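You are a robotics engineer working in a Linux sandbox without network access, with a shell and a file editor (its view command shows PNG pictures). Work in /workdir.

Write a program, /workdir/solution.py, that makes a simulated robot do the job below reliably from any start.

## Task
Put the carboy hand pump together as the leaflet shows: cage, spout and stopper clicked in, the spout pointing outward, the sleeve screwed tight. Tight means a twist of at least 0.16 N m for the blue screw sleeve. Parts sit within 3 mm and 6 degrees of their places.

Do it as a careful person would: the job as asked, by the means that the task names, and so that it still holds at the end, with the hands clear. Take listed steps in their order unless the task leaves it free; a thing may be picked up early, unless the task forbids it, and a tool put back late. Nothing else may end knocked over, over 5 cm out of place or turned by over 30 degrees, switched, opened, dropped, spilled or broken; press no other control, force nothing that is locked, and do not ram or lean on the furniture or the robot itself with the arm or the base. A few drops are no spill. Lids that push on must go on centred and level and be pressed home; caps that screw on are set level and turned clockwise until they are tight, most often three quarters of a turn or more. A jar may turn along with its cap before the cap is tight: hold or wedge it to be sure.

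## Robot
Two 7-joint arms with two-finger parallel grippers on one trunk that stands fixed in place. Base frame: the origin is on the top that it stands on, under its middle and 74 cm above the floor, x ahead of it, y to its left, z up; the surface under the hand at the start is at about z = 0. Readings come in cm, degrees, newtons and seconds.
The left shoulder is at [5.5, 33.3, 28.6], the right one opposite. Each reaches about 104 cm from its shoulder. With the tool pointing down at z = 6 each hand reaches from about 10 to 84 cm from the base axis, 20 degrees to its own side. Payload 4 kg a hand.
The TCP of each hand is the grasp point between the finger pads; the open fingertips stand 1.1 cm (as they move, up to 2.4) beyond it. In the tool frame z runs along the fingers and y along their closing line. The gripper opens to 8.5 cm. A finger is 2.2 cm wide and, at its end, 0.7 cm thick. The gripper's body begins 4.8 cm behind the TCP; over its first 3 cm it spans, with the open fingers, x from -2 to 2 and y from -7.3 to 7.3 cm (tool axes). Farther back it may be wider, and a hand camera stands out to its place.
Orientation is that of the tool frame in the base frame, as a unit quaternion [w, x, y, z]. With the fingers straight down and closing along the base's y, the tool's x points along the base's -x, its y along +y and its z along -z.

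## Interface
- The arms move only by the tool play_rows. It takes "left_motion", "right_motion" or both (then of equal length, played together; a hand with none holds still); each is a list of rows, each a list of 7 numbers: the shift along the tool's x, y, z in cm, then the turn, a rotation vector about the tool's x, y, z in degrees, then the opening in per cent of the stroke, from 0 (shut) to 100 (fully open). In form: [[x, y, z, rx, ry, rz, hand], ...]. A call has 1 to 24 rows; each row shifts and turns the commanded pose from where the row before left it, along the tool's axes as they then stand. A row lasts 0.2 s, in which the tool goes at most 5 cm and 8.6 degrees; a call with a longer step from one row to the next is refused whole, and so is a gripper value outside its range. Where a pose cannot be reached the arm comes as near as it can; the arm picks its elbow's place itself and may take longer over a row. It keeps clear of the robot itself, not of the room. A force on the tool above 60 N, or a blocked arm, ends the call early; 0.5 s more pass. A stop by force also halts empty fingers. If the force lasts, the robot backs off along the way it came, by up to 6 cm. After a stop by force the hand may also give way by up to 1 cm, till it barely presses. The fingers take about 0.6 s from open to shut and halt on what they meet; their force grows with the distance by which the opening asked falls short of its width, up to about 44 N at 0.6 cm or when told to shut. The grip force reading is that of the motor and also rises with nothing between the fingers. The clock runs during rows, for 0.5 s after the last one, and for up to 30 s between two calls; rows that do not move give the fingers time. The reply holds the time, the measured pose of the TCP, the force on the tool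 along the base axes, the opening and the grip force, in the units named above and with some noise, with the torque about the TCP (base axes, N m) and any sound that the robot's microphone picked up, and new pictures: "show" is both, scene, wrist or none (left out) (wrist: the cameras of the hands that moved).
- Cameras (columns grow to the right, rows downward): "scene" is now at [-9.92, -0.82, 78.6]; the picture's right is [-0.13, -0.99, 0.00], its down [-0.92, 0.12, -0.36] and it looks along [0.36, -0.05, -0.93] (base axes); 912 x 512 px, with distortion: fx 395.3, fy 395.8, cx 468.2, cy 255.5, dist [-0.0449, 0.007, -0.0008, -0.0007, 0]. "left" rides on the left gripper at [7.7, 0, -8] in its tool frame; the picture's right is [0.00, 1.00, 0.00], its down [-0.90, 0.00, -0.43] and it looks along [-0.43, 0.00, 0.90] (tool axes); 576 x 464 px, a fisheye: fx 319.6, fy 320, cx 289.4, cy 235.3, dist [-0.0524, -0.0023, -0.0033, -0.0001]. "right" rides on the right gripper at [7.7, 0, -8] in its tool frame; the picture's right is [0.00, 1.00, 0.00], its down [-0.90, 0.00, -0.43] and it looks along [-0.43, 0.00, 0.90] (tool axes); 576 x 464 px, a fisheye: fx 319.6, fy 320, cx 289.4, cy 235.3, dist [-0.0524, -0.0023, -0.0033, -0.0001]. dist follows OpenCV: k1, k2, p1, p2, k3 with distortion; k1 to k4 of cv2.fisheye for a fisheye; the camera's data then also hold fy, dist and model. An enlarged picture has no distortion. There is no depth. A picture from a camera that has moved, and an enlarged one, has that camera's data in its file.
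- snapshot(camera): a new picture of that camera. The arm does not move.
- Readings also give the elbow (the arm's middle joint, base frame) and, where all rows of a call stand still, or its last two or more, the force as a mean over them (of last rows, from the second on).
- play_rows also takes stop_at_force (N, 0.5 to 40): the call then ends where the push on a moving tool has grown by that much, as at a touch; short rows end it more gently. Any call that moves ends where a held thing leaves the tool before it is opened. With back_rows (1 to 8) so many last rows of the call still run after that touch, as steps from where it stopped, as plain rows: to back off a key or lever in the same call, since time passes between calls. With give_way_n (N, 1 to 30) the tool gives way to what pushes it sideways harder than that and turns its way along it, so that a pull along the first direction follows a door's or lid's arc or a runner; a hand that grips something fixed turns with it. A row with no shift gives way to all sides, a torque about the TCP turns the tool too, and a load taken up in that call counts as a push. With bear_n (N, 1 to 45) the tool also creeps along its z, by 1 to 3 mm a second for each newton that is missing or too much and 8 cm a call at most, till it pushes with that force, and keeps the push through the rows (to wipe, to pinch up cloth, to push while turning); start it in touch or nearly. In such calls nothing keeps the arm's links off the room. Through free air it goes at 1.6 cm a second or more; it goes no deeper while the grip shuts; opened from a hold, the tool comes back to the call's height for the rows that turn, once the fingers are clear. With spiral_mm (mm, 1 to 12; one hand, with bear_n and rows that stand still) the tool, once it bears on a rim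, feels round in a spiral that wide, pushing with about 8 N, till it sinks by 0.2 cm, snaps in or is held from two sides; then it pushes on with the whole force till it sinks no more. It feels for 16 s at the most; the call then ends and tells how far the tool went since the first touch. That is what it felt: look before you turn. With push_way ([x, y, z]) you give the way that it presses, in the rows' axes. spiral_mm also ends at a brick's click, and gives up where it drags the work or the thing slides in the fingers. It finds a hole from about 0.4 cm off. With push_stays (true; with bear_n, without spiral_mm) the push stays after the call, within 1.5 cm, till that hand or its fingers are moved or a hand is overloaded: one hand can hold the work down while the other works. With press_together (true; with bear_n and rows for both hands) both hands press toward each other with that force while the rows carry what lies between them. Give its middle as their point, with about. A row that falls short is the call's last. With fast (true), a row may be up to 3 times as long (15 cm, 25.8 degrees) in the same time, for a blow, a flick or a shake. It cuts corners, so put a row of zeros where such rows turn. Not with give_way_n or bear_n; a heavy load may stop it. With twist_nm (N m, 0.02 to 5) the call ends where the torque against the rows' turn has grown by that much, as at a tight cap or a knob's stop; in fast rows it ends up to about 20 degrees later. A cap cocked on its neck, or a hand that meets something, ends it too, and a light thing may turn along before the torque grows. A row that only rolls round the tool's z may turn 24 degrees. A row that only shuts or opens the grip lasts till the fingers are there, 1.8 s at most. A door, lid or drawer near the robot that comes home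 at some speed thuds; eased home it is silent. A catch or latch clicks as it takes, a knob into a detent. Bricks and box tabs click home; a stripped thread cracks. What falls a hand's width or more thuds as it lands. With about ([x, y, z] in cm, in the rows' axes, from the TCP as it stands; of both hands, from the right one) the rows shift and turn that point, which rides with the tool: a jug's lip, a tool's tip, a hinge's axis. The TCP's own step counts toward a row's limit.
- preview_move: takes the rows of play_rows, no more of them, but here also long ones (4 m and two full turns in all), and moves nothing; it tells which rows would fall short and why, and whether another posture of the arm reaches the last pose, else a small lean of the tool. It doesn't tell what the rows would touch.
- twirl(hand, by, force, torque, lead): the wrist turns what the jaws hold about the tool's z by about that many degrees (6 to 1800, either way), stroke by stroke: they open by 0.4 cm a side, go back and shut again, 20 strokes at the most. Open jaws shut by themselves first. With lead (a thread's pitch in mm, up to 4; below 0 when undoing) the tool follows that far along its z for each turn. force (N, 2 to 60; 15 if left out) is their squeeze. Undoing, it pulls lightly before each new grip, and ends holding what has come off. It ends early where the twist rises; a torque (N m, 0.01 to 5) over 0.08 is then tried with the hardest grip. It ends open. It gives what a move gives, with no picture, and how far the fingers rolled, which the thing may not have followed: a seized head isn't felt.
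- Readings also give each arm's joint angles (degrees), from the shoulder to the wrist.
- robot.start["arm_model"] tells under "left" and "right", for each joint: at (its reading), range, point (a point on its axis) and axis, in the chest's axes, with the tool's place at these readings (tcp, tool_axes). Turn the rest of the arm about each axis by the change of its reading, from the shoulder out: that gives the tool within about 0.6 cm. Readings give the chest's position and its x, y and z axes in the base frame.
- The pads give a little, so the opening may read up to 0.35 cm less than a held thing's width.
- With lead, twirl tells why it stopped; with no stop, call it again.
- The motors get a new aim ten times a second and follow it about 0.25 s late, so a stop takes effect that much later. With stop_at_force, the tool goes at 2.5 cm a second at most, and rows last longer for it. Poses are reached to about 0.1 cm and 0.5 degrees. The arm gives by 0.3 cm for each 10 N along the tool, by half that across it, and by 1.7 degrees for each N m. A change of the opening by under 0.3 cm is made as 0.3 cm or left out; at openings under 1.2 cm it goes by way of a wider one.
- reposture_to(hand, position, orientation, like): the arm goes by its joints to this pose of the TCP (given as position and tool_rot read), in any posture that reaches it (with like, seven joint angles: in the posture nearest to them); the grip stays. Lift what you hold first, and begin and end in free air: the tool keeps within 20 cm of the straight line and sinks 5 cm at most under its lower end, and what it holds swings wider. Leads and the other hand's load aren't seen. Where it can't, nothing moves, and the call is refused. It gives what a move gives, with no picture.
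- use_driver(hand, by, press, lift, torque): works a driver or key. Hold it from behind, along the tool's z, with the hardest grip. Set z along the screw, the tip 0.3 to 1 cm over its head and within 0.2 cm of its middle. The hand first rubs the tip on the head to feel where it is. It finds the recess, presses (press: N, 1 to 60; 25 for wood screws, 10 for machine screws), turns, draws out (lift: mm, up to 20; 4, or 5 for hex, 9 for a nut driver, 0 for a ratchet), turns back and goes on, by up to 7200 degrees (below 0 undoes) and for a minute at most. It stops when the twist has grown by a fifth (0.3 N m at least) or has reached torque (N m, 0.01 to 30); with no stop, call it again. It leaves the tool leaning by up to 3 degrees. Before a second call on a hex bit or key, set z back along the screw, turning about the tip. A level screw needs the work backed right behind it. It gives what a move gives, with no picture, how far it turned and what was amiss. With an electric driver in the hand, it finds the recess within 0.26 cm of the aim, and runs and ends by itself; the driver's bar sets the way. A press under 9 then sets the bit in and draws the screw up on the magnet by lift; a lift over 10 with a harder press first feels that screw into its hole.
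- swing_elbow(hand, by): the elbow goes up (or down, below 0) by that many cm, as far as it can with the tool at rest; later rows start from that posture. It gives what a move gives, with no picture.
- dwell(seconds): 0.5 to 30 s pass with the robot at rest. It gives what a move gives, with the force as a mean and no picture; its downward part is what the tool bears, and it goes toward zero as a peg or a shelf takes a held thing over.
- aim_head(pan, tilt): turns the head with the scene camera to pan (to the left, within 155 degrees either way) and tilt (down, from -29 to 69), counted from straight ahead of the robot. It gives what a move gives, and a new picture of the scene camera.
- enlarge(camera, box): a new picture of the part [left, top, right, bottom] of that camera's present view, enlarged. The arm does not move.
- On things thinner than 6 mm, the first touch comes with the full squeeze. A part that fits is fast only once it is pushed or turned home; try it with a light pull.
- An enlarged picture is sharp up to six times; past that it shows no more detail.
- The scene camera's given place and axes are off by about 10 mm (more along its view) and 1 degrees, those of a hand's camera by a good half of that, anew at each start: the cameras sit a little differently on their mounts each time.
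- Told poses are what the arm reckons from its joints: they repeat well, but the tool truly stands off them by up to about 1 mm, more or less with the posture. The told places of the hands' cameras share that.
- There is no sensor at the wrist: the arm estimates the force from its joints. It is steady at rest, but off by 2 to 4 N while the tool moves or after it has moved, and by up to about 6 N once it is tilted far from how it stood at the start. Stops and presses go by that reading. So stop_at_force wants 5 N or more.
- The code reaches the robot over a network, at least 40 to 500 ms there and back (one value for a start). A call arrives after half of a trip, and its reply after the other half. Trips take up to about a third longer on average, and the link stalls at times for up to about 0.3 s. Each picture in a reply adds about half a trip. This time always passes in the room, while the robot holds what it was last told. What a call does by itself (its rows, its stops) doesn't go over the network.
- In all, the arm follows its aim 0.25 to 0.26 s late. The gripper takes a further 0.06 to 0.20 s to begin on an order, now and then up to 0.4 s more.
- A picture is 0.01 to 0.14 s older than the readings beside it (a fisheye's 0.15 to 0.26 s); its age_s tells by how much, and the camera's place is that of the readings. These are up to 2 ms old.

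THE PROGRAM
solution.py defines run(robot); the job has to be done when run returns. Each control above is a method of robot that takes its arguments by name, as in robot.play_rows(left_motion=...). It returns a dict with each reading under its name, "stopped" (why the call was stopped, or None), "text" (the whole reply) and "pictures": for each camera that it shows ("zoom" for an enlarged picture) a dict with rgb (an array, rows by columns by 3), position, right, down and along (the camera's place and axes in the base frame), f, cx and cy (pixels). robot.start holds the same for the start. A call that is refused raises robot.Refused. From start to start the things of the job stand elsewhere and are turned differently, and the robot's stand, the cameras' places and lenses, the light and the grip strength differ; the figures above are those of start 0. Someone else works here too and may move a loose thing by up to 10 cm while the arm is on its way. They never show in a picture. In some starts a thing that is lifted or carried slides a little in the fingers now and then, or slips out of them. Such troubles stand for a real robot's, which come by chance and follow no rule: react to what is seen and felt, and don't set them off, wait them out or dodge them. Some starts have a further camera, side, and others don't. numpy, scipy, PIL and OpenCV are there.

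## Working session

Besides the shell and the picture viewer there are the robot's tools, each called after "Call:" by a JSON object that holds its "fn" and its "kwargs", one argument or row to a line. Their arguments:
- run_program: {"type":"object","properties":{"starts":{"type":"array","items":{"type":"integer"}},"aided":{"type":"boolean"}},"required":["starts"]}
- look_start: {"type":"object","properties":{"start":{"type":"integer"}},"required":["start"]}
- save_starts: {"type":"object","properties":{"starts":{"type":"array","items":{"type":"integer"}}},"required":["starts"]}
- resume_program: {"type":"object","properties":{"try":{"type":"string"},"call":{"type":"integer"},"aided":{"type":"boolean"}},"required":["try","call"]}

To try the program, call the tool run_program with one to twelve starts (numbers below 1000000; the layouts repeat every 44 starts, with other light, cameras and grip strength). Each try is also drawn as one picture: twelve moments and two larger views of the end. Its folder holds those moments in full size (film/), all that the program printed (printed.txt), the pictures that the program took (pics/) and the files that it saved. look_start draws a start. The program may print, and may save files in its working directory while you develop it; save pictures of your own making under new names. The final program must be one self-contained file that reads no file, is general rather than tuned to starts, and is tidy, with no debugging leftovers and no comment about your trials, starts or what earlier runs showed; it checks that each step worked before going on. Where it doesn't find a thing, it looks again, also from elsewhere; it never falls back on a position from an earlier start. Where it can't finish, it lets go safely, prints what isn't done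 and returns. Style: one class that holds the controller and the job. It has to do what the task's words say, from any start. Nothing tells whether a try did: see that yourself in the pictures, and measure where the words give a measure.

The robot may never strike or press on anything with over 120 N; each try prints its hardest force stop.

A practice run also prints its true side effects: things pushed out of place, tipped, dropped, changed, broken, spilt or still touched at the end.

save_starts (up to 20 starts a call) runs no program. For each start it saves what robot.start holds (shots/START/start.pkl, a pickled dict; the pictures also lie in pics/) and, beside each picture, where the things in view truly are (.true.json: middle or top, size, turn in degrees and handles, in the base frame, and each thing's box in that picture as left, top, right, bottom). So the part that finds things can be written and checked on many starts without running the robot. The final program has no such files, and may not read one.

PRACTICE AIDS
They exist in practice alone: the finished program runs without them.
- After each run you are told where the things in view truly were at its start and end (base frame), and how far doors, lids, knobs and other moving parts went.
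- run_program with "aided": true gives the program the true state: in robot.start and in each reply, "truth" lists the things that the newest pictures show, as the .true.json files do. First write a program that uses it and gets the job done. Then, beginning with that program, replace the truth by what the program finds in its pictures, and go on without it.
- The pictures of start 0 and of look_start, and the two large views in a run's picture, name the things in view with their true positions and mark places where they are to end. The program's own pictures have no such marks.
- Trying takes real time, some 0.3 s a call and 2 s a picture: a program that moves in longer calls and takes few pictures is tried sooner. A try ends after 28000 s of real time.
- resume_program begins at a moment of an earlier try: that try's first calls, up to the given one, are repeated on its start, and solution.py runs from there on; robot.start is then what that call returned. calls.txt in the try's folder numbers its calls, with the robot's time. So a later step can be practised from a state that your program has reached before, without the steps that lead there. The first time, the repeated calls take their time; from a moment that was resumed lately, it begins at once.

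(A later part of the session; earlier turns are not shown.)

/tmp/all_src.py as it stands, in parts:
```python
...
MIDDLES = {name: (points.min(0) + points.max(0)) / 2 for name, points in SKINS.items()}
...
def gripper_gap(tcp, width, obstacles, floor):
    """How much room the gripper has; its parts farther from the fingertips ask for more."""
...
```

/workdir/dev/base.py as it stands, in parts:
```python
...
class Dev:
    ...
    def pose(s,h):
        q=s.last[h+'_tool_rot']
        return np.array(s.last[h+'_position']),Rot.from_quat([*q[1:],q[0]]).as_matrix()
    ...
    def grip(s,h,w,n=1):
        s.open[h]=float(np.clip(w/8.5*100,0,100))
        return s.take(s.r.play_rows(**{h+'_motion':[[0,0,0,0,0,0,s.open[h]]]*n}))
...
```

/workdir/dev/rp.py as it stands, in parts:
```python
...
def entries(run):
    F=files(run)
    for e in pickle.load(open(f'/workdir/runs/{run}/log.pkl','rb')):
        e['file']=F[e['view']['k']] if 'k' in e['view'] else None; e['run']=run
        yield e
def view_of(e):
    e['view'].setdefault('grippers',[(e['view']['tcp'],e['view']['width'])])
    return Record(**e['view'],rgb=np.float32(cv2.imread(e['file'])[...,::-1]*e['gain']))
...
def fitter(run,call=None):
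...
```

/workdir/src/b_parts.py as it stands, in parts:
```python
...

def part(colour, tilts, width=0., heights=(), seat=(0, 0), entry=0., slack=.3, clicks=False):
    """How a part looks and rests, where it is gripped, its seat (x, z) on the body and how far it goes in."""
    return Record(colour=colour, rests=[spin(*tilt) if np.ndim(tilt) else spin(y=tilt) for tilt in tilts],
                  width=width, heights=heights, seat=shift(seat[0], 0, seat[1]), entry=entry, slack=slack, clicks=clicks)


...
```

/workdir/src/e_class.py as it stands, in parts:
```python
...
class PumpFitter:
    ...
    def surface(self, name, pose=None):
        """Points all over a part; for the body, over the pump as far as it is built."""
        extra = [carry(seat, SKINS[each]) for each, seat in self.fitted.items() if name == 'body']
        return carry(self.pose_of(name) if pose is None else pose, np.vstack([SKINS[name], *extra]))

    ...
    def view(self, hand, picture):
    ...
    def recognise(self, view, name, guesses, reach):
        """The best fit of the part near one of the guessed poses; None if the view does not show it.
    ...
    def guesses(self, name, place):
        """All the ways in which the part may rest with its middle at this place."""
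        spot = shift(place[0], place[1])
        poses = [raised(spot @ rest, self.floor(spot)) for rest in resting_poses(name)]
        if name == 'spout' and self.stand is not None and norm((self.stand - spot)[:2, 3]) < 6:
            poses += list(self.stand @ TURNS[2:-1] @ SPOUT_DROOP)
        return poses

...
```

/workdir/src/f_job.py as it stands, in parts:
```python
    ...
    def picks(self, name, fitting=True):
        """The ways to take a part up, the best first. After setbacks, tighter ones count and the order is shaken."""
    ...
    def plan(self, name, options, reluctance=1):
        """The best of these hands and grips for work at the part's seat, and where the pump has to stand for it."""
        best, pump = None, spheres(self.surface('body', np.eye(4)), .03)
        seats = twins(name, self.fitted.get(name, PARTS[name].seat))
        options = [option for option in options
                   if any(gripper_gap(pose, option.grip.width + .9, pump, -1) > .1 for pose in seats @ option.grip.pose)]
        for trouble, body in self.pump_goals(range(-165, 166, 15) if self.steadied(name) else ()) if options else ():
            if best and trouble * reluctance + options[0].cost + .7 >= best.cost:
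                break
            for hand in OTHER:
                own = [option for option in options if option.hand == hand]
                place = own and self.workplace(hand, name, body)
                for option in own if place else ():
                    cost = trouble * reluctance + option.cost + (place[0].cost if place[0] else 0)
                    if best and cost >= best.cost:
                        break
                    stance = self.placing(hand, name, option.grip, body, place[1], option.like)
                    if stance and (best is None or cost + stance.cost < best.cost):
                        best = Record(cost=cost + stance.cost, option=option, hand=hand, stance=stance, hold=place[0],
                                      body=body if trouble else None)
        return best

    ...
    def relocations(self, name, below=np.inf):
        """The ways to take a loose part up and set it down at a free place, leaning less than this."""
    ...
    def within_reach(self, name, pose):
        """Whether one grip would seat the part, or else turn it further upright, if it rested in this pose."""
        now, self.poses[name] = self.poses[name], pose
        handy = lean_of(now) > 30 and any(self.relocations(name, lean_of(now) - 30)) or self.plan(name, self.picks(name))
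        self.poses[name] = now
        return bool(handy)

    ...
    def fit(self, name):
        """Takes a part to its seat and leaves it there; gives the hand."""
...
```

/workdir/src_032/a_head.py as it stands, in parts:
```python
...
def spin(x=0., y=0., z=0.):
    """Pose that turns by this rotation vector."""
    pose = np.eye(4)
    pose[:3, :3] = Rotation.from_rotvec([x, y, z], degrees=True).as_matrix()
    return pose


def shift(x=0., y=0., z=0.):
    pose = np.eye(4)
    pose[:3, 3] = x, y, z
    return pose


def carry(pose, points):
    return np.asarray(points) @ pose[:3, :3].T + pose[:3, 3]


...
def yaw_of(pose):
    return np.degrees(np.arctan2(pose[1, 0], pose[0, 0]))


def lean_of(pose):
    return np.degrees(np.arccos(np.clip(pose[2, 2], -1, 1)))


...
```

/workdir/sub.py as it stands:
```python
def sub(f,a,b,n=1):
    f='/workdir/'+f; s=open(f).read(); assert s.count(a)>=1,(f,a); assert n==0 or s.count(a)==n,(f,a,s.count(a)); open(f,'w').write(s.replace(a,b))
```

```bash
cd /workdir; cat src/d_arm.py; sed -n 286,356p src/e_class.py
```

```text
def unfold_arm(model, chest):
    """The arm's joints as they stand with all readings at zero, in the base frame."""
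    points, axes = np.array(model['point']), np.array(model['axis'])
    tcp = shift(*model['tcp'])
    tcp[:3, :3] = Rotation.from_matrix(np.transpose(model['tool_axes'])).as_matrix()
    for index, angle in enumerate(model['at']):
        back = shift(*points[index]) @ spin(*-angle * axes[index]) @ shift(*-points[index])
        points[index:], axes[index:], tcp = carry(back, points[index:]), axes[index:] @ back[:3, :3].T, back @ tcp
    points, tcp = points + chest, shift(*chest) @ tcp
    return Record(points=points, axes=axes, tcp=tcp, signs=np.sign(axes.sum(1)), limits=np.array(model['range']),
                  shoulder=np.r_[points[0, :2], points[1, 2]], lengths=np.diff([*points[[1, 3, 5], 2], tcp[2, 3]]))


def forward(arm, joints):
    """The TCP's pose and the elbow's place at these joint angles."""
    pose = np.eye(4)
    for index, (point, axis, angle) in enumerate(zip(arm.points, arm.axes, joints)):
        if index == 3:
            elbow = carry(pose, point)
        pose = pose @ shift(*point) @ spin(*angle * axis) @ shift(*-point)
    return pose @ arm.tcp, elbow


def zyz(matrix, sign):
    """Angles about z, y and z that give these rotations, the middle one with this sign."""
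    return np.degrees(np.stack([np.arctan2(sign * matrix[..., 1, 2], sign * matrix[..., 0, 2]),
                                sign * np.arccos(np.clip(matrix[..., 2, 2], -1, 1)),
                                np.arctan2(sign * matrix[..., 2, 1], -sign * matrix[..., 2, 0])], -1))


def postures(arm, poses):
    """Joint angles for each pose, with the elbow swung and the wrist flipped in several ways, and their strain.

    The strain is infinite where the pose is out of reach.
    """
    poses = np.array(poses)[:, None]
    upper, fore, hand = arm.lengths
    swing = np.radians(np.arange(-45, 46, 15))[:, None]
    span = poses[..., :3, 3] - hand * poses[..., :3, 2] - arm.shoulder
    length = norm(span, axis=-1, keepdims=True)
    ahead = span / length
    up = [0, 0, 1] - ahead[..., 2:] * ahead
    up /= norm(up, axis=-1, keepdims=True) + 1e-9
    rise = np.arccos(np.clip((upper ** 2 + length ** 2 - fore ** 2) / (2 * upper * length), -1, .999))
    first = np.cos(rise) * ahead + np.sin(rise) * (np.cos(swing) * up + np.sin(swing) * np.cross(ahead, up))
    second = span - upper * first
    second /= norm(second, axis=-1, keepdims=True)
    hinge = np.cross(first, second)
    hinge /= norm(hinge, axis=-1, keepdims=True)
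    shoulder = zyz(np.stack([np.cross(hinge, first), hinge, first], -1), np.sign(np.cross(first, hinge)[..., 2]))
    bend = np.degrees(np.arccos(np.clip((first * second).sum(-1, keepdims=True), -1, 1)))
    wrist = np.stack([np.cross(hinge, second), hinge, second], -2) @ poses[..., :3, :3] @ arm.tcp[:3, :3].T
    joints = np.hstack([np.concatenate([shoulder, bend, zyz(wrist, sign)], -1) for sign in (1, -1)]) * arm.signs
    room = np.minimum(joints - arm.limits[:, 0], arm.limits[:, 1] - joints) / [1, 1, 1, .4, 1.5, 1.5, 1.5]
    strain = (ramp(room, 25, 5) ** 2).sum(-1) + np.tile(swing[:, 0], 2) ** 2 * 2 + (joints[..., 4] / 250) ** 2
    inward = -span[..., 1] / arm.shoulder[1]
    strain += ramp(abs(joints[..., 5]), 22, 4) + ramp(joints[..., 3], 55, 25) + ramp(inward, 1.1, 2)
    round_trunk = ramp(inward, .3, .65) * (span[..., 0] < 2)
    allowed = (room.min(-1) > 6) & (joints[..., 3] > 25) & (round_trunk < 1)
    return joints, np.where(allowed, strain + 2 * round_trunk, np.inf)


def joint_distance(first, second):
    return np.abs(second - first) @ [1, 1, .8, .8, .5, .5, .2]


def explore(arm, start, goal, hints, free):
    """A path of postures with free legs, found by growing a tree from either end; None if the trees do not meet."""
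    def nearest(tree, joints):
        return min(tree, key=lambda branch: joint_distance(branch[-1], joints))

    def shortened(path):
        skip = next((index for index in range(len(path) - 1, 1, -1) if free(path[0], path[index])), 1)
        return [path[0], *shortened(path[skip:])] if len(path) > 1 else path

    luck, trees = np.random.default_rng(0), ([[start]], [[goal]])
    for turn in range(1500):
        first, second = luck.choice([start, goal, *hints], 2)
        aim = first + luck.random() * (second - first) + luck.normal(size=7) * [20, 20, 15, 25, 30, 30, 50]
        branch = nearest(trees[turn % 2], aim)
        way = np.clip(aim, *(arm.limits + [8, -8]).T) - branch[-1]
        tip = branch[-1] + way * min(1, 25 / joint_distance(0, way))
        if free(branch[-1], tip):
            trees[turn % 2].append([*branch, tip])
            rest = nearest(trees[1 - turn % 2], tip)[::-1]
            if free(tip, rest[0]):
                return shortened([*branch, tip, *rest][::-1 if turn % 2 else 1])
    return None


def limb(start, end, radius):
    return spheres(np.linspace(start, end, int(norm(end - start) / 3) + 2), radius)


def arm_spheres(arm, tcp, elbow):
    """The arm from the upper arm to the gripper's back, as spheres."""
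    wrist, flange = carry(tcp, [(0, 0, -arm.lengths[2]), (0, 0, -20)])
    return np.r_[limb(arm.shoulder + .4 * (elbow - arm.shoulder), elbow, 5.5), limb(elbow, wrist, 5),
                 limb(wrist, flange, 4.7)]


def gripper_spheres(tcp, width):
    """The gripper's outside, as small spheres."""
    points = []
    for low, high in zip(*gripper_boxes(width)):
        block = grid(*(np.linspace(a, b, int((b - a) / 1.6) + 2) for a, b in zip(low, high)))
        points.append(block[((block == low) | (block == high)).any(1)])
    return spheres(carry(tcp, np.vstack(points)), .7)


def sphere_gap(some, others):
    """The narrowest gap between two sets of spheres."""
    return (cdist(some[:, :3], others[:, :3]) - some[:, 3:] - others[:, 3]).min(initial=np.inf)


def gripper_gap(tcp, width, obstacles, floor):
    """How much room the gripper has; its parts farther from the fingertips ask for more."""
    low, high = gripper_boxes(width)
    wanted = np.array([0, .05, .15, .3] * 2 + [.7] * 3)
    local = carry(inverse(tcp), obstacles[:, :3])
    near = (abs(local - [2, 0, -8]) - obstacles[:, 3:] < [12, 11, 14]).all(1)
    beyond = np.maximum(low - local[near, None], local[near, None] - high)
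    gaps = norm(np.maximum(beyond, 0), axis=2) + np.minimum(beyond.max(2), 0) - obstacles[near, 3:] - wanted
    heights = carry(tcp, box_corners(low, high))[..., 2].min(1) - floor - wanted
    return min(gaps.min(initial=3.), heights.min())


def raised(pose, height):
    return shift(z=height) @ pose


TURNS = np.array([spin(z=angle) for angle in range(0, 360, 15)])


def twins(name, pose):
    """The poses in which the part looks and fits as in this one."""
    return pose @ TURNS[:1 if name == 'spout' else None]


def downward(pose):
    """Whether the tool points down enough, with its fingers about side by side."""
    return pose[2, 2] < -.42 and abs(pose[2, 1]) < .45


def grip_at(pose, width, drawback=0., roll=0):
    """A tool pose in a part's frame, the width between the fingers there, and how far it must be able to roll on."""
    return Record(pose=pose, width=width, drawback=drawback, roll=roll)


def lengthwise_grips(middle, width, depth, drawback):
    """Grips that close along the z axis of the pose middle, the fingertips reaching this far beyond that axis."""
    return [grip_at(middle @ spin(x=side) @ tool(0) @ shift(offset, 0, depth - fingertip(width)), width,
                    drawback + abs(offset)) for side, offset in product((90, -90), (0, -.5, .5, -1, 1))]


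def lying_stopper_grips():
    """Grips that keep off the surface under a lying stopper: across its head, or on its head's faces."""
    found, head, tip = [], grid(0, 0, np.linspace(.8, 2, 13)), fingertip(1.6)
    for side, pitch, place in product((1, -1), range(30, 136, 15), np.arange(-.4, 3.3, .3)):
        corner = 1.1 * abs(np.cos(np.radians(pitch)))
        pose = shift(side * (.62 - corner), 0, place) @ tool(0, side * pitch) @ shift(z=-tip)
        x, _, z = carry(inverse(pose), head).T
        overlap = np.mean((abs(x) < 1.05) & (z < tip - .05))
        if overlap > .45:
            found.append(grip_at(pose, 1.6, 4.5 - 3 * overlap + abs(pitch - 45) / 60))
    return found + lengthwise_grips(shift(z=1.4), 1.2, -.45, 7)


def waist_grips(axis, width, heights, drawback):
    """Grips that close across the z axis of the pose axis, at these heights on it."""
    bites = (0, .9), (0, .45), (-.6, .45), (.6, .45), (0, .2)
    return [grip_at(axis @ shift(z=height) @ tool(0, pitch) @ shift(offset, 0, depth - fingertip(width)), width,
                    drawback + .45 / depth + abs(offset) + abs(height - heights[0]) / 3)
            for pitch, height, (offset, depth) in product(range(-180, 180, 15), heights, bites)]


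def moving_grips(name):
    """Grips that are good only for moving a part about."""
    if name == 'spout':
        found = [grip for turn in TURNS for grip in waist_grips(turn, 1.2, (4.6, 3.7), .5)
                 + waist_grips(SPOUT_ARCH @ turn, 1.2, (0, -1, 1), 2)]
        return [grip for grip in found if abs(grip.pose[1, 2]) > .8]
    _, radius, length = SKINS[name].max(0)
    found = [grip for width, heights in WAISTS[name].items()
             for grip in waist_grips(np.eye(4), width, heights, .5 if width == PARTS[name].width else 1)]
    return found + lengthwise_grips(shift(z=length / 2), length, min(.55, 2.3 - radius), 3)


def sideways(name, pose):
    """Whether a tool in this pose, in the part's frame, grips the spout from its side, under the arch."""
    return name == 'spout' and abs(pose[1, 2]) > .3


@cache
def grips(name, fitting=True):
    """The grips for seating a part, or else all those for moving it about."""
    spec, found = PARTS[name], [] if fitting else moving_grips(name)
    surface, sides = spheres(skin(SHAPES[name], .25), 0), (0, 180) if name == 'spout' else (0,)
    for side, pitch, height, offset in product(sides, range(-60, 61, 15), spec.heights, (.5, .1, -.3)):
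        if pitch or offset == .5:
            pose = shift(z=height) @ tool(side, pitch) @ shift(-offset * np.sign(pitch), 0, -fingertip(spec.width))
            drawback = abs(pitch) / 30 + abs(height - spec.heights[0]) / 2 + .5 - offset + side / 120
            found.append(grip_at(pose, spec.width, drawback))
    if name == 'stopper':
        found += [grip for grip in lying_stopper_grips() if lean_of(grip.pose) > 115 or not fitting]
    return [grip for grip in found if all(
        gripper_gap(raised(grip.pose, -lift * grip.pose[2, 2]) if fitting else grip.pose @ shift(z=-lift),
                    grip.width + .2, surface, -np.inf) > -.03 for lift in (0, 1.5, 3))]


def landings(name, pose):
    """Poses over the origin in which a part may be let go.

    First come its rests and poses that tip into them, from the most upright on; last, it is turned as in this pose.
    """
    found = [grounded(name, rest @ spin(y=tilt)) for rest in sorted(PARTS[name].rests, key=lean_of)
             for tilt in ((0, 12, 25) if 0 < lean_of(rest) < 170 and name != 'spout' else (0,))]
    return [*found, raised(grounded(name, shift(*-pose[:3, 3]) @ pose), .2)]


def can_land(name, landing, grip):
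    """Whether a hand with this grip could set the part down so on a bare table."""
    return any(downward(pose) and gripper_gap(pose, grip.width + 1, np.zeros((0, 4)), 0) > .05
               for pose in twins(name, landing)[::6] @ grip.pose)


def presses(name):
    """Poses of the shut fingers with their lowest edge just above the point at which a part is pressed home."""
    return [grip_at(shift(*PRESS_POINTS[name]) @ shift(z=.4) @ tool(heading, pitch)
                    @ shift(-np.sign(pitch), 0, -fingertip(0)), 0., abs(pitch) / 20)
            for pitch in (0, 3, -3, 15, -15) for heading in range(0, 360 if name == 'spout' else 1, 30)]


def steadying(name):
    """Tool poses in the body's frame that steady the pump while this part goes on, and the width they pinch."""
    if name == 'stopper':
        return [shift(SPOUT_SOCKET, 0, height) @ tool(heading, pitch) @ shift(z=-fingertip(1.2))
                for height in (7.8, 8.8) for heading, pitch in ((180, 15), (180, 30), (0, -15), (0, -30))], 1.2
    return [shift(VENT_SOCKET, 0, 4.7) @ tool(heading, pitch) @ shift(z=.8 - fingertip(1.6))
            for heading in (0, -15, 15) for pitch in (45, 37, 52)], 1.6


SLEEVE_GRIP = grip_at(shift(z=2.8) @ tool(0) @ shift(z=-fingertip(6)), 6.7, roll=TIGHTENING_STROKE)


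                raise
            self.hop(hand, (self.joints(hand) + joints) / 2, None, splits - 1)
            self.hop(hand, joints, pose, splits - 1)
        else:
            if reply['stopped']:
                raise Setback(f'the {hand} arm was stopped: {reply["stopped"]}')

    def park(self, hand):
        """Takes the arm to its rest; if the other arm bars the way, that one goes first."""
        if abs(self.joints(hand) - self.rest(hand)).max() < 12:
            return
        try:
            self.travel(hand, self.rest(hand))
        except Setback:
            for each in OTHER[hand], hand:
                self.travel(each, self.rest(each))

    def parked(self, hand):
        return self.arm_at(hand, self.rest(hand))

    # Seeing

    def view(self, hand, picture):
        told = shift(*picture['position'])
        told[:3, :3] = Rotation.from_matrix(np.transpose([picture[k] for k in ('right', 'down', 'along')])).as_matrix()
        if hand not in self.gains:
            self.gains[hand] = white_balance(picture['rgb'])
        grippers = [(self.tcp(each), self.width(each)) for each in OTHER
                    if norm(self.tcp(each)[:3, 3] - self.tcp(hand)[:3, 3]) < 22]
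        return Record(rgb=np.float32(picture['rgb'] * self.gains[hand]), hand=hand, tcp=self.tcp(hand),
                      width=self.width(hand), told=told, eye=told @ nudge(np.eye(4), self.mount[hand]),
                      focal=np.array([picture['f'], picture.get('fy', picture['f'])]),
                      centre=np.array([picture['cx'], picture['cy']]), dist=picture.get('dist'), grippers=grippers)

    def snapshot(self, hand):
        view = self.lens[hand] = self.view(hand, self.call('snapshot', camera=hand)['pictures'][hand])
        lit = cv2.erode(np.uint8(cv2.blur(view.rgb.max(2), (5, 5)) > 14), np.ones((7, 7), np.uint8))
        view.valid = np.float32(lit * ~finger_mask(view))
        view.maps = colour_maps(view)
        return view

    def zoom(self, hand, points, margin):
        """An enlarged view of these points, with a margin round them."""
        lens = self.lens[hand]
        eye = self.tcp(hand) @ inverse(lens.tcp) @ lens.told @ nudge(np.eye(4), self.mount[hand])
        size = np.array(lens.rgb.shape[1::-1])
        pixels = np.clip(project(lens, points, eye), 0, size)
        half = np.ptp(pixels, axis=0).max() / 2 + margin * lens.focal[0] / norm(points.mean(0) - eye[:3, 3])
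        half = int(np.clip(half, 48, size.min() / 2 - 30))
        middle = np.int32(np.clip((pixels.min(0) + pixels.max(0)) / 2, half, size - half))
        reply = self.call('enlarge', camera=hand, box=[*(middle - half).tolist(), *(middle + half).tolist()])
        return self.view(hand, reply['pictures']['zoom'])

    def screens(self, name, eye, place):
        """The solids of whatever may hide a part at this place from eye."""
        things = [(self.tcp(hand) @ load.pose, load.name)
                  for hand, load in self.held.items() if load and load.name != name]
        near = [each for each in self.poses
                if each != name and cdist(np.linspace(place, eye, 16)[1:], self.surface(each)).min() < 3]
        near += [each for each in self.fitted if each != name and 'body' in near]
        things += [(self.pose_of(each), each) for each in near]
        solids = [solid for pose, each in things for solid in placed(pose, SHAPES[each])]
        return solids + self.fixtures() if name in ('spout', 'stopper') else solids

    def hidden(self, name, tcp, width, points=None, load=None):
        """The share of a part, or of these points, that is hidden from a hand in this pose with this load."""
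        points = self.surface(name)[::3] if points is None else points
        eye, (low, high) = carry(tcp, CAMERA), gripper_boxes(width)
        carried = placed(tcp @ load.pose, SHAPES[load.name]) if load else []
        return np.mean(behind_solids(points, eye, self.screens(name, eye, points.mean(0)) + carried)
                       | behind_boxes(carry(inverse(tcp), points), CAMERA, low[:8], high[:8]))
```

```bash
cd /workdir; cat src/*.py | awk 'length>120{print NR": "length": "$0}'; cat mk.py; cat dev/smoke.py | head -70
```

```text
131: 121:                   width=width, heights=heights, seat=shift(seat[0], 0, seat[1]), entry=entry, slack=slack, clicks=clicks)
1153: 122:         if self.setbacks and name != 'body' and 0 < max((fit.quality for fit in fits if fit.share > .2), default=0) < .75:
1262: 124:                 if 'body' in self.poses and cdist(np.linspace(place, view.eye[:3, 3], 90), self.surface('body')).min() < .5:
1416: 121:                    if any(gripper_gap(pose, option.grip.width + .9, pump, -1) > .1 for pose in seats @ option.grip.pose)]
1486: 121:         handy = lean_of(now) > 30 and any(self.relocations(name, lean_of(now) - 30)) or self.plan(name, self.picks(name))
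# mk.py [-x experiment.py] [RUN CALL]: builds solution.py with the debug wrapper
import sys,glob,pickle,zlib,base64,subprocess
a=sys.argv[1:]; extra=''
if a[:1]==['-x']: extra=open(a[1]).read(); a=a[2:]
res=None
if a:
    st=pickle.load(open(f'/workdir/runs/{a[0]}/state_{a[1]}.pkl','rb')); n=int(a[0].split('start')[1])
    st['arm_model']=pickle.load(open('/workdir/shots/0/start.pkl','rb'))['arm_model']
    res=base64.b64encode(zlib.compress(pickle.dumps(st))).decode()
open('/workdir/solution.py','w').write(''.join(open(f).read() for f in sorted(glob.glob('/workdir/src/*.py')))+f'\nRESUME={res!r}\n'+open('/workdir/dev/dbg.py').read()+extra)
subprocess.run(['python3','-c','import solution'],cwd='/workdir')
"""Runs the job's logic against an ideal stand-in (no pictures)."""
from rp import *
import rp,time
class Ideal(PumpFitter):
    def put(s,hand,pose,like=None):
        j=s.posture_near(hand,pose,s.joints(hand)) if like is None else like
        if j is not None: s.state[hand+'_joint angles']=np.array(j)
        x,y,z,w=Rotation.from_matrix(pose[:3,:3]).as_quat(); s.state[hand+'_position']=pose[:3,3].copy(); s.state[hand+'_tool_rot']=[w,x,y,z]
    def hop(s,hand,joints,pose=None,splits=2): s.put(hand,forward(s.arms[hand],joints)[0] if pose is None else pose,joints)
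    def glide(s,hand,target,step=2.,**o):
        s.put(hand,target); return 'touch' if step<.2 else None
    def play(s,hand,steps,**o):
        if o.get('bear_n',0)>20: s.snaps+=1
    def set_jaws(s,hand,opening): s.opening[hand]=opening; s.state[hand+'_gripper_width']=opening or s.expect
    def pick(s,name,way): s.expect=way.grip.width; super().pick(name,way)
    def steady(s,hand,name,stance): s.expect=steadying(name)[1]; super().steady(hand,name,stance); s.expect=0
    def close_on_pump(s,hand): s.expect=6; super().close_on_pump(hand)
    def wind_up(s,hand): return True
    def run_sleeve(s): super().run_sleeve(); return True
    def look_at(s,hand,name,unsure=False): return np.zeros(6)
    def zoom(s,hand,points,margin): return Record(eye=s.tcp(hand)@shift(*CAMERA),tcp=s.tcp(hand))
    def peek(s,hand,name):
        T=s.tcp(hand); t=time.time(); super().peek(hand,name); print('  peek',name,(inverse(T)@s.tcp(hand))[:2,3],round(time.time()-t,1),end=';')
    def see_from_side(s,hand):
        r=super().see_from_side(hand)
        if s.held[hand].edge_on: print('  side',carry(inverse(s.tcp(hand)@s.held[hand].pose)@s.tcp(OTHER[hand]),CAMERA),end=';')
        return r
rp.fit_edges=lambda view,solids,pose,*a,**k: Record(pose=pose,quality=.9,score=5.)
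rp.colour_share=lambda *a:.8
def ideal(run,first):
    n=[l for l in open(f'/workdir/runs/{run}/log.txt') if 'STEP '+first in l]
    s=fitter(run,int(n[0][1:].split(']')[0])); s.__class__=Ideal; s.expect=0
    for h in OTHER: s.hop(h,s.rest(h))
    def fe(view,solids,pose,*a,**k):
        true=[s.tcp(h)@l.pose for h,l in s.held.items() if l]
        return Record(pose=true[0] if true else pose,quality=.9,score=5.)
    rp.fit_edges=fe
    return s
if __name__=='__main__':
    for run in sys.argv[2:]:
        s=ideal(run,sys.argv[1])
        for name in ORDER[ORDER.index(sys.argv[1]):]:
            t=time.time(); s.step(name); print(run,name,round(time.time()-t),'s',flush=True)
        s.draw_back()
```

```bash
cd /workdir; cat > e1.py <<'EOF'
from sub import sub
sub('src/b_parts.py' if 'def part(' in open('src/b_parts.py').read() else 'src/a_head.py','''    return Record(colour=colour, rests=[spin(*tilt) if np.ndim(tilt) else spin(y=tilt) for tilt in tilts],
                  width=width, heights=heights, seat=shift(seat[0], 0, seat[1]), entry=entry, slack=slack, clicks=clicks)
''','''    return Record(colour=colour, rests=[spin(*tilt) if np.ndim(tilt) else spin(y=tilt) for tilt in tilts], width=width,
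                  heights=heights, seat=shift(seat[0], 0, seat[1]), entry=entry, slack=slack, clicks=clicks)
''')
sub('src/e_class.py','''        if self.setbacks and name != 'body' and 0 < max((fit.quality for fit in fits if fit.share > .2), default=0) < .75:
''','''        quality = max((fit.quality for fit in fits if fit.share > .2), default=0)
        if self.setbacks and name != 'body' and 0 < quality < .75:
''')
sub('src/e_class.py','''                if 'body' in self.poses and cdist(np.linspace(place, view.eye[:3, 3], 90), self.surface('body')).min() < .5:
''','''                sight = np.linspace(place, view.eye[:3, 3], 90)
                if 'body' in self.poses and cdist(sight, self.surface('body')).min() < .5:
''')
sub('src/f_job.py','''        options = [option for option in options
                   if any(gripper_gap(pose, option.grip.width + .9, pump, -1) > .1 for pose in seats @ option.grip.pose)]
''','''        options = [each for each in options
                   if any(gripper_gap(pose, each.grip.width + .9, pump, -1) > .1 for pose in seats @ each.grip.pose)]
''')
sub('src/f_job.py','''        now, self.poses[name] = self.poses[name], pose
        handy = lean_of(now) > 30 and any(self.relocations(name, lean_of(now) - 30)) or self.plan(name, self.picks(name))
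''','''        now, lean, self.poses[name] = self.poses[name], lean_of(self.poses[name]), pose
        handy = lean > 30 and any(self.relocations(name, lean - 30)) or self.plan(name, self.picks(name))
''')
EOF
python3 e1.py; cat src/*.py | awk 'length>120{print NR": "length": "$0}'; cd dev; timeout 500 python3 smoke.py bellows 032_start39 032_start28 2>&1 | tail -15
cat > t35.py <<'EOF'
from rp import *
s=fitter('034_start28',353)
for e in entries('034_start28'):
    if e['view'].get('k') in (102,104,174,99) and e['name']=='spout':
        v=view_of(e); f=s.recognise(v,'spout',s.guesses('spout',carry(e['pose'],MIDDLES['spout'])),5.5)
        print(e['view']['k'],f and (f.pose[:3,3],yaw_of(f.pose),lean_of(f.pose),f.quality))
EOF
python3 t35.py
```

```text
  peek bellows [-2.5  3.5] 0.0;  peek bellows [0.  3.5] 0.0;032_start39 bellows 1 s
  peek top [0.  3.5] 0.0;  peek top [0.  3.5] 0.0;032_start39 top 2 s
  peek sleeve [-2.5  3.5] 0.0;  peek sleeve [0. 0.] 0.0;  peek sleeve [0.  3.5] 0.0;032_start39 sleeve 4 s
  side [ 16.23 -15.55   9.21];  peek spout [ 0.  -3.5] 0.0;  peek spout [0. 0.] 0.0;032_start39 spout 3 s
  peek stopper [-2.5 -3.5] 0.0;  peek stopper [-2.5 -3.5] 0.0;032_start39 stopper 42 s
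  peek bellows [ 0.  -3.5] 0.0;  peek bellows [0.  3.5] 0.0;032_start28 bellows 1 s
  peek top [-2.5 -3.5] 0.0;  peek top [-2.5 -3.5] 0.0;032_start28 top 1 s
  peek sleeve [-2.5 -3.5] 0.0;  peek sleeve [0. 0.] 0.0;  peek sleeve [0.  3.5] 0.0;032_start28 sleeve 5 s
  side [10.32 19.61 12.79];  peek spout [ 0.  -3.5] 0.0;  peek spout [ 0.  -3.5] 0.1;032_start28 spout 16 s
  peek stopper [0.  3.5] 0.0;  peek stopper [0.  3.5] 0.0;032_start28 stopper 113 s
99 (array([76.48, -3.12,  0.53]), np.float64(89.07444842367379), np.float64(0.058296295653722734), np.float64(0.8512264438394476))
102 (array([76.48, -3.19,  0.64]), np.float64(149.2065649485845), np.float64(6.071586315176428), np.float64(0.8463627329722399))
102 (array([76.48, -3.19,  0.64]), np.float64(149.2065649485845), np.float64(6.071586315176428), np.float64(0.8463627329722399))
104 (array([76.43, -3.27,  0.65]), np.float64(148.77023229601988), np.float64(6.010180909823033), np.float64(0.945701592539855))
174 (array([76.51, -3.25,  0.65]), np.float64(148.8757897535943), np.float64(6.039767086675283), np.float64(0.8690838061651861))
```

```bash
cd /workdir; cp -r src src_035; python3 mk.py; wc -l solution.py; du -sh runs; df -h /workdir | tail -1
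```

```text
2147 solution.py
4.7G	runs
/dev/vda        252G  6.5G   75G   8% /
```

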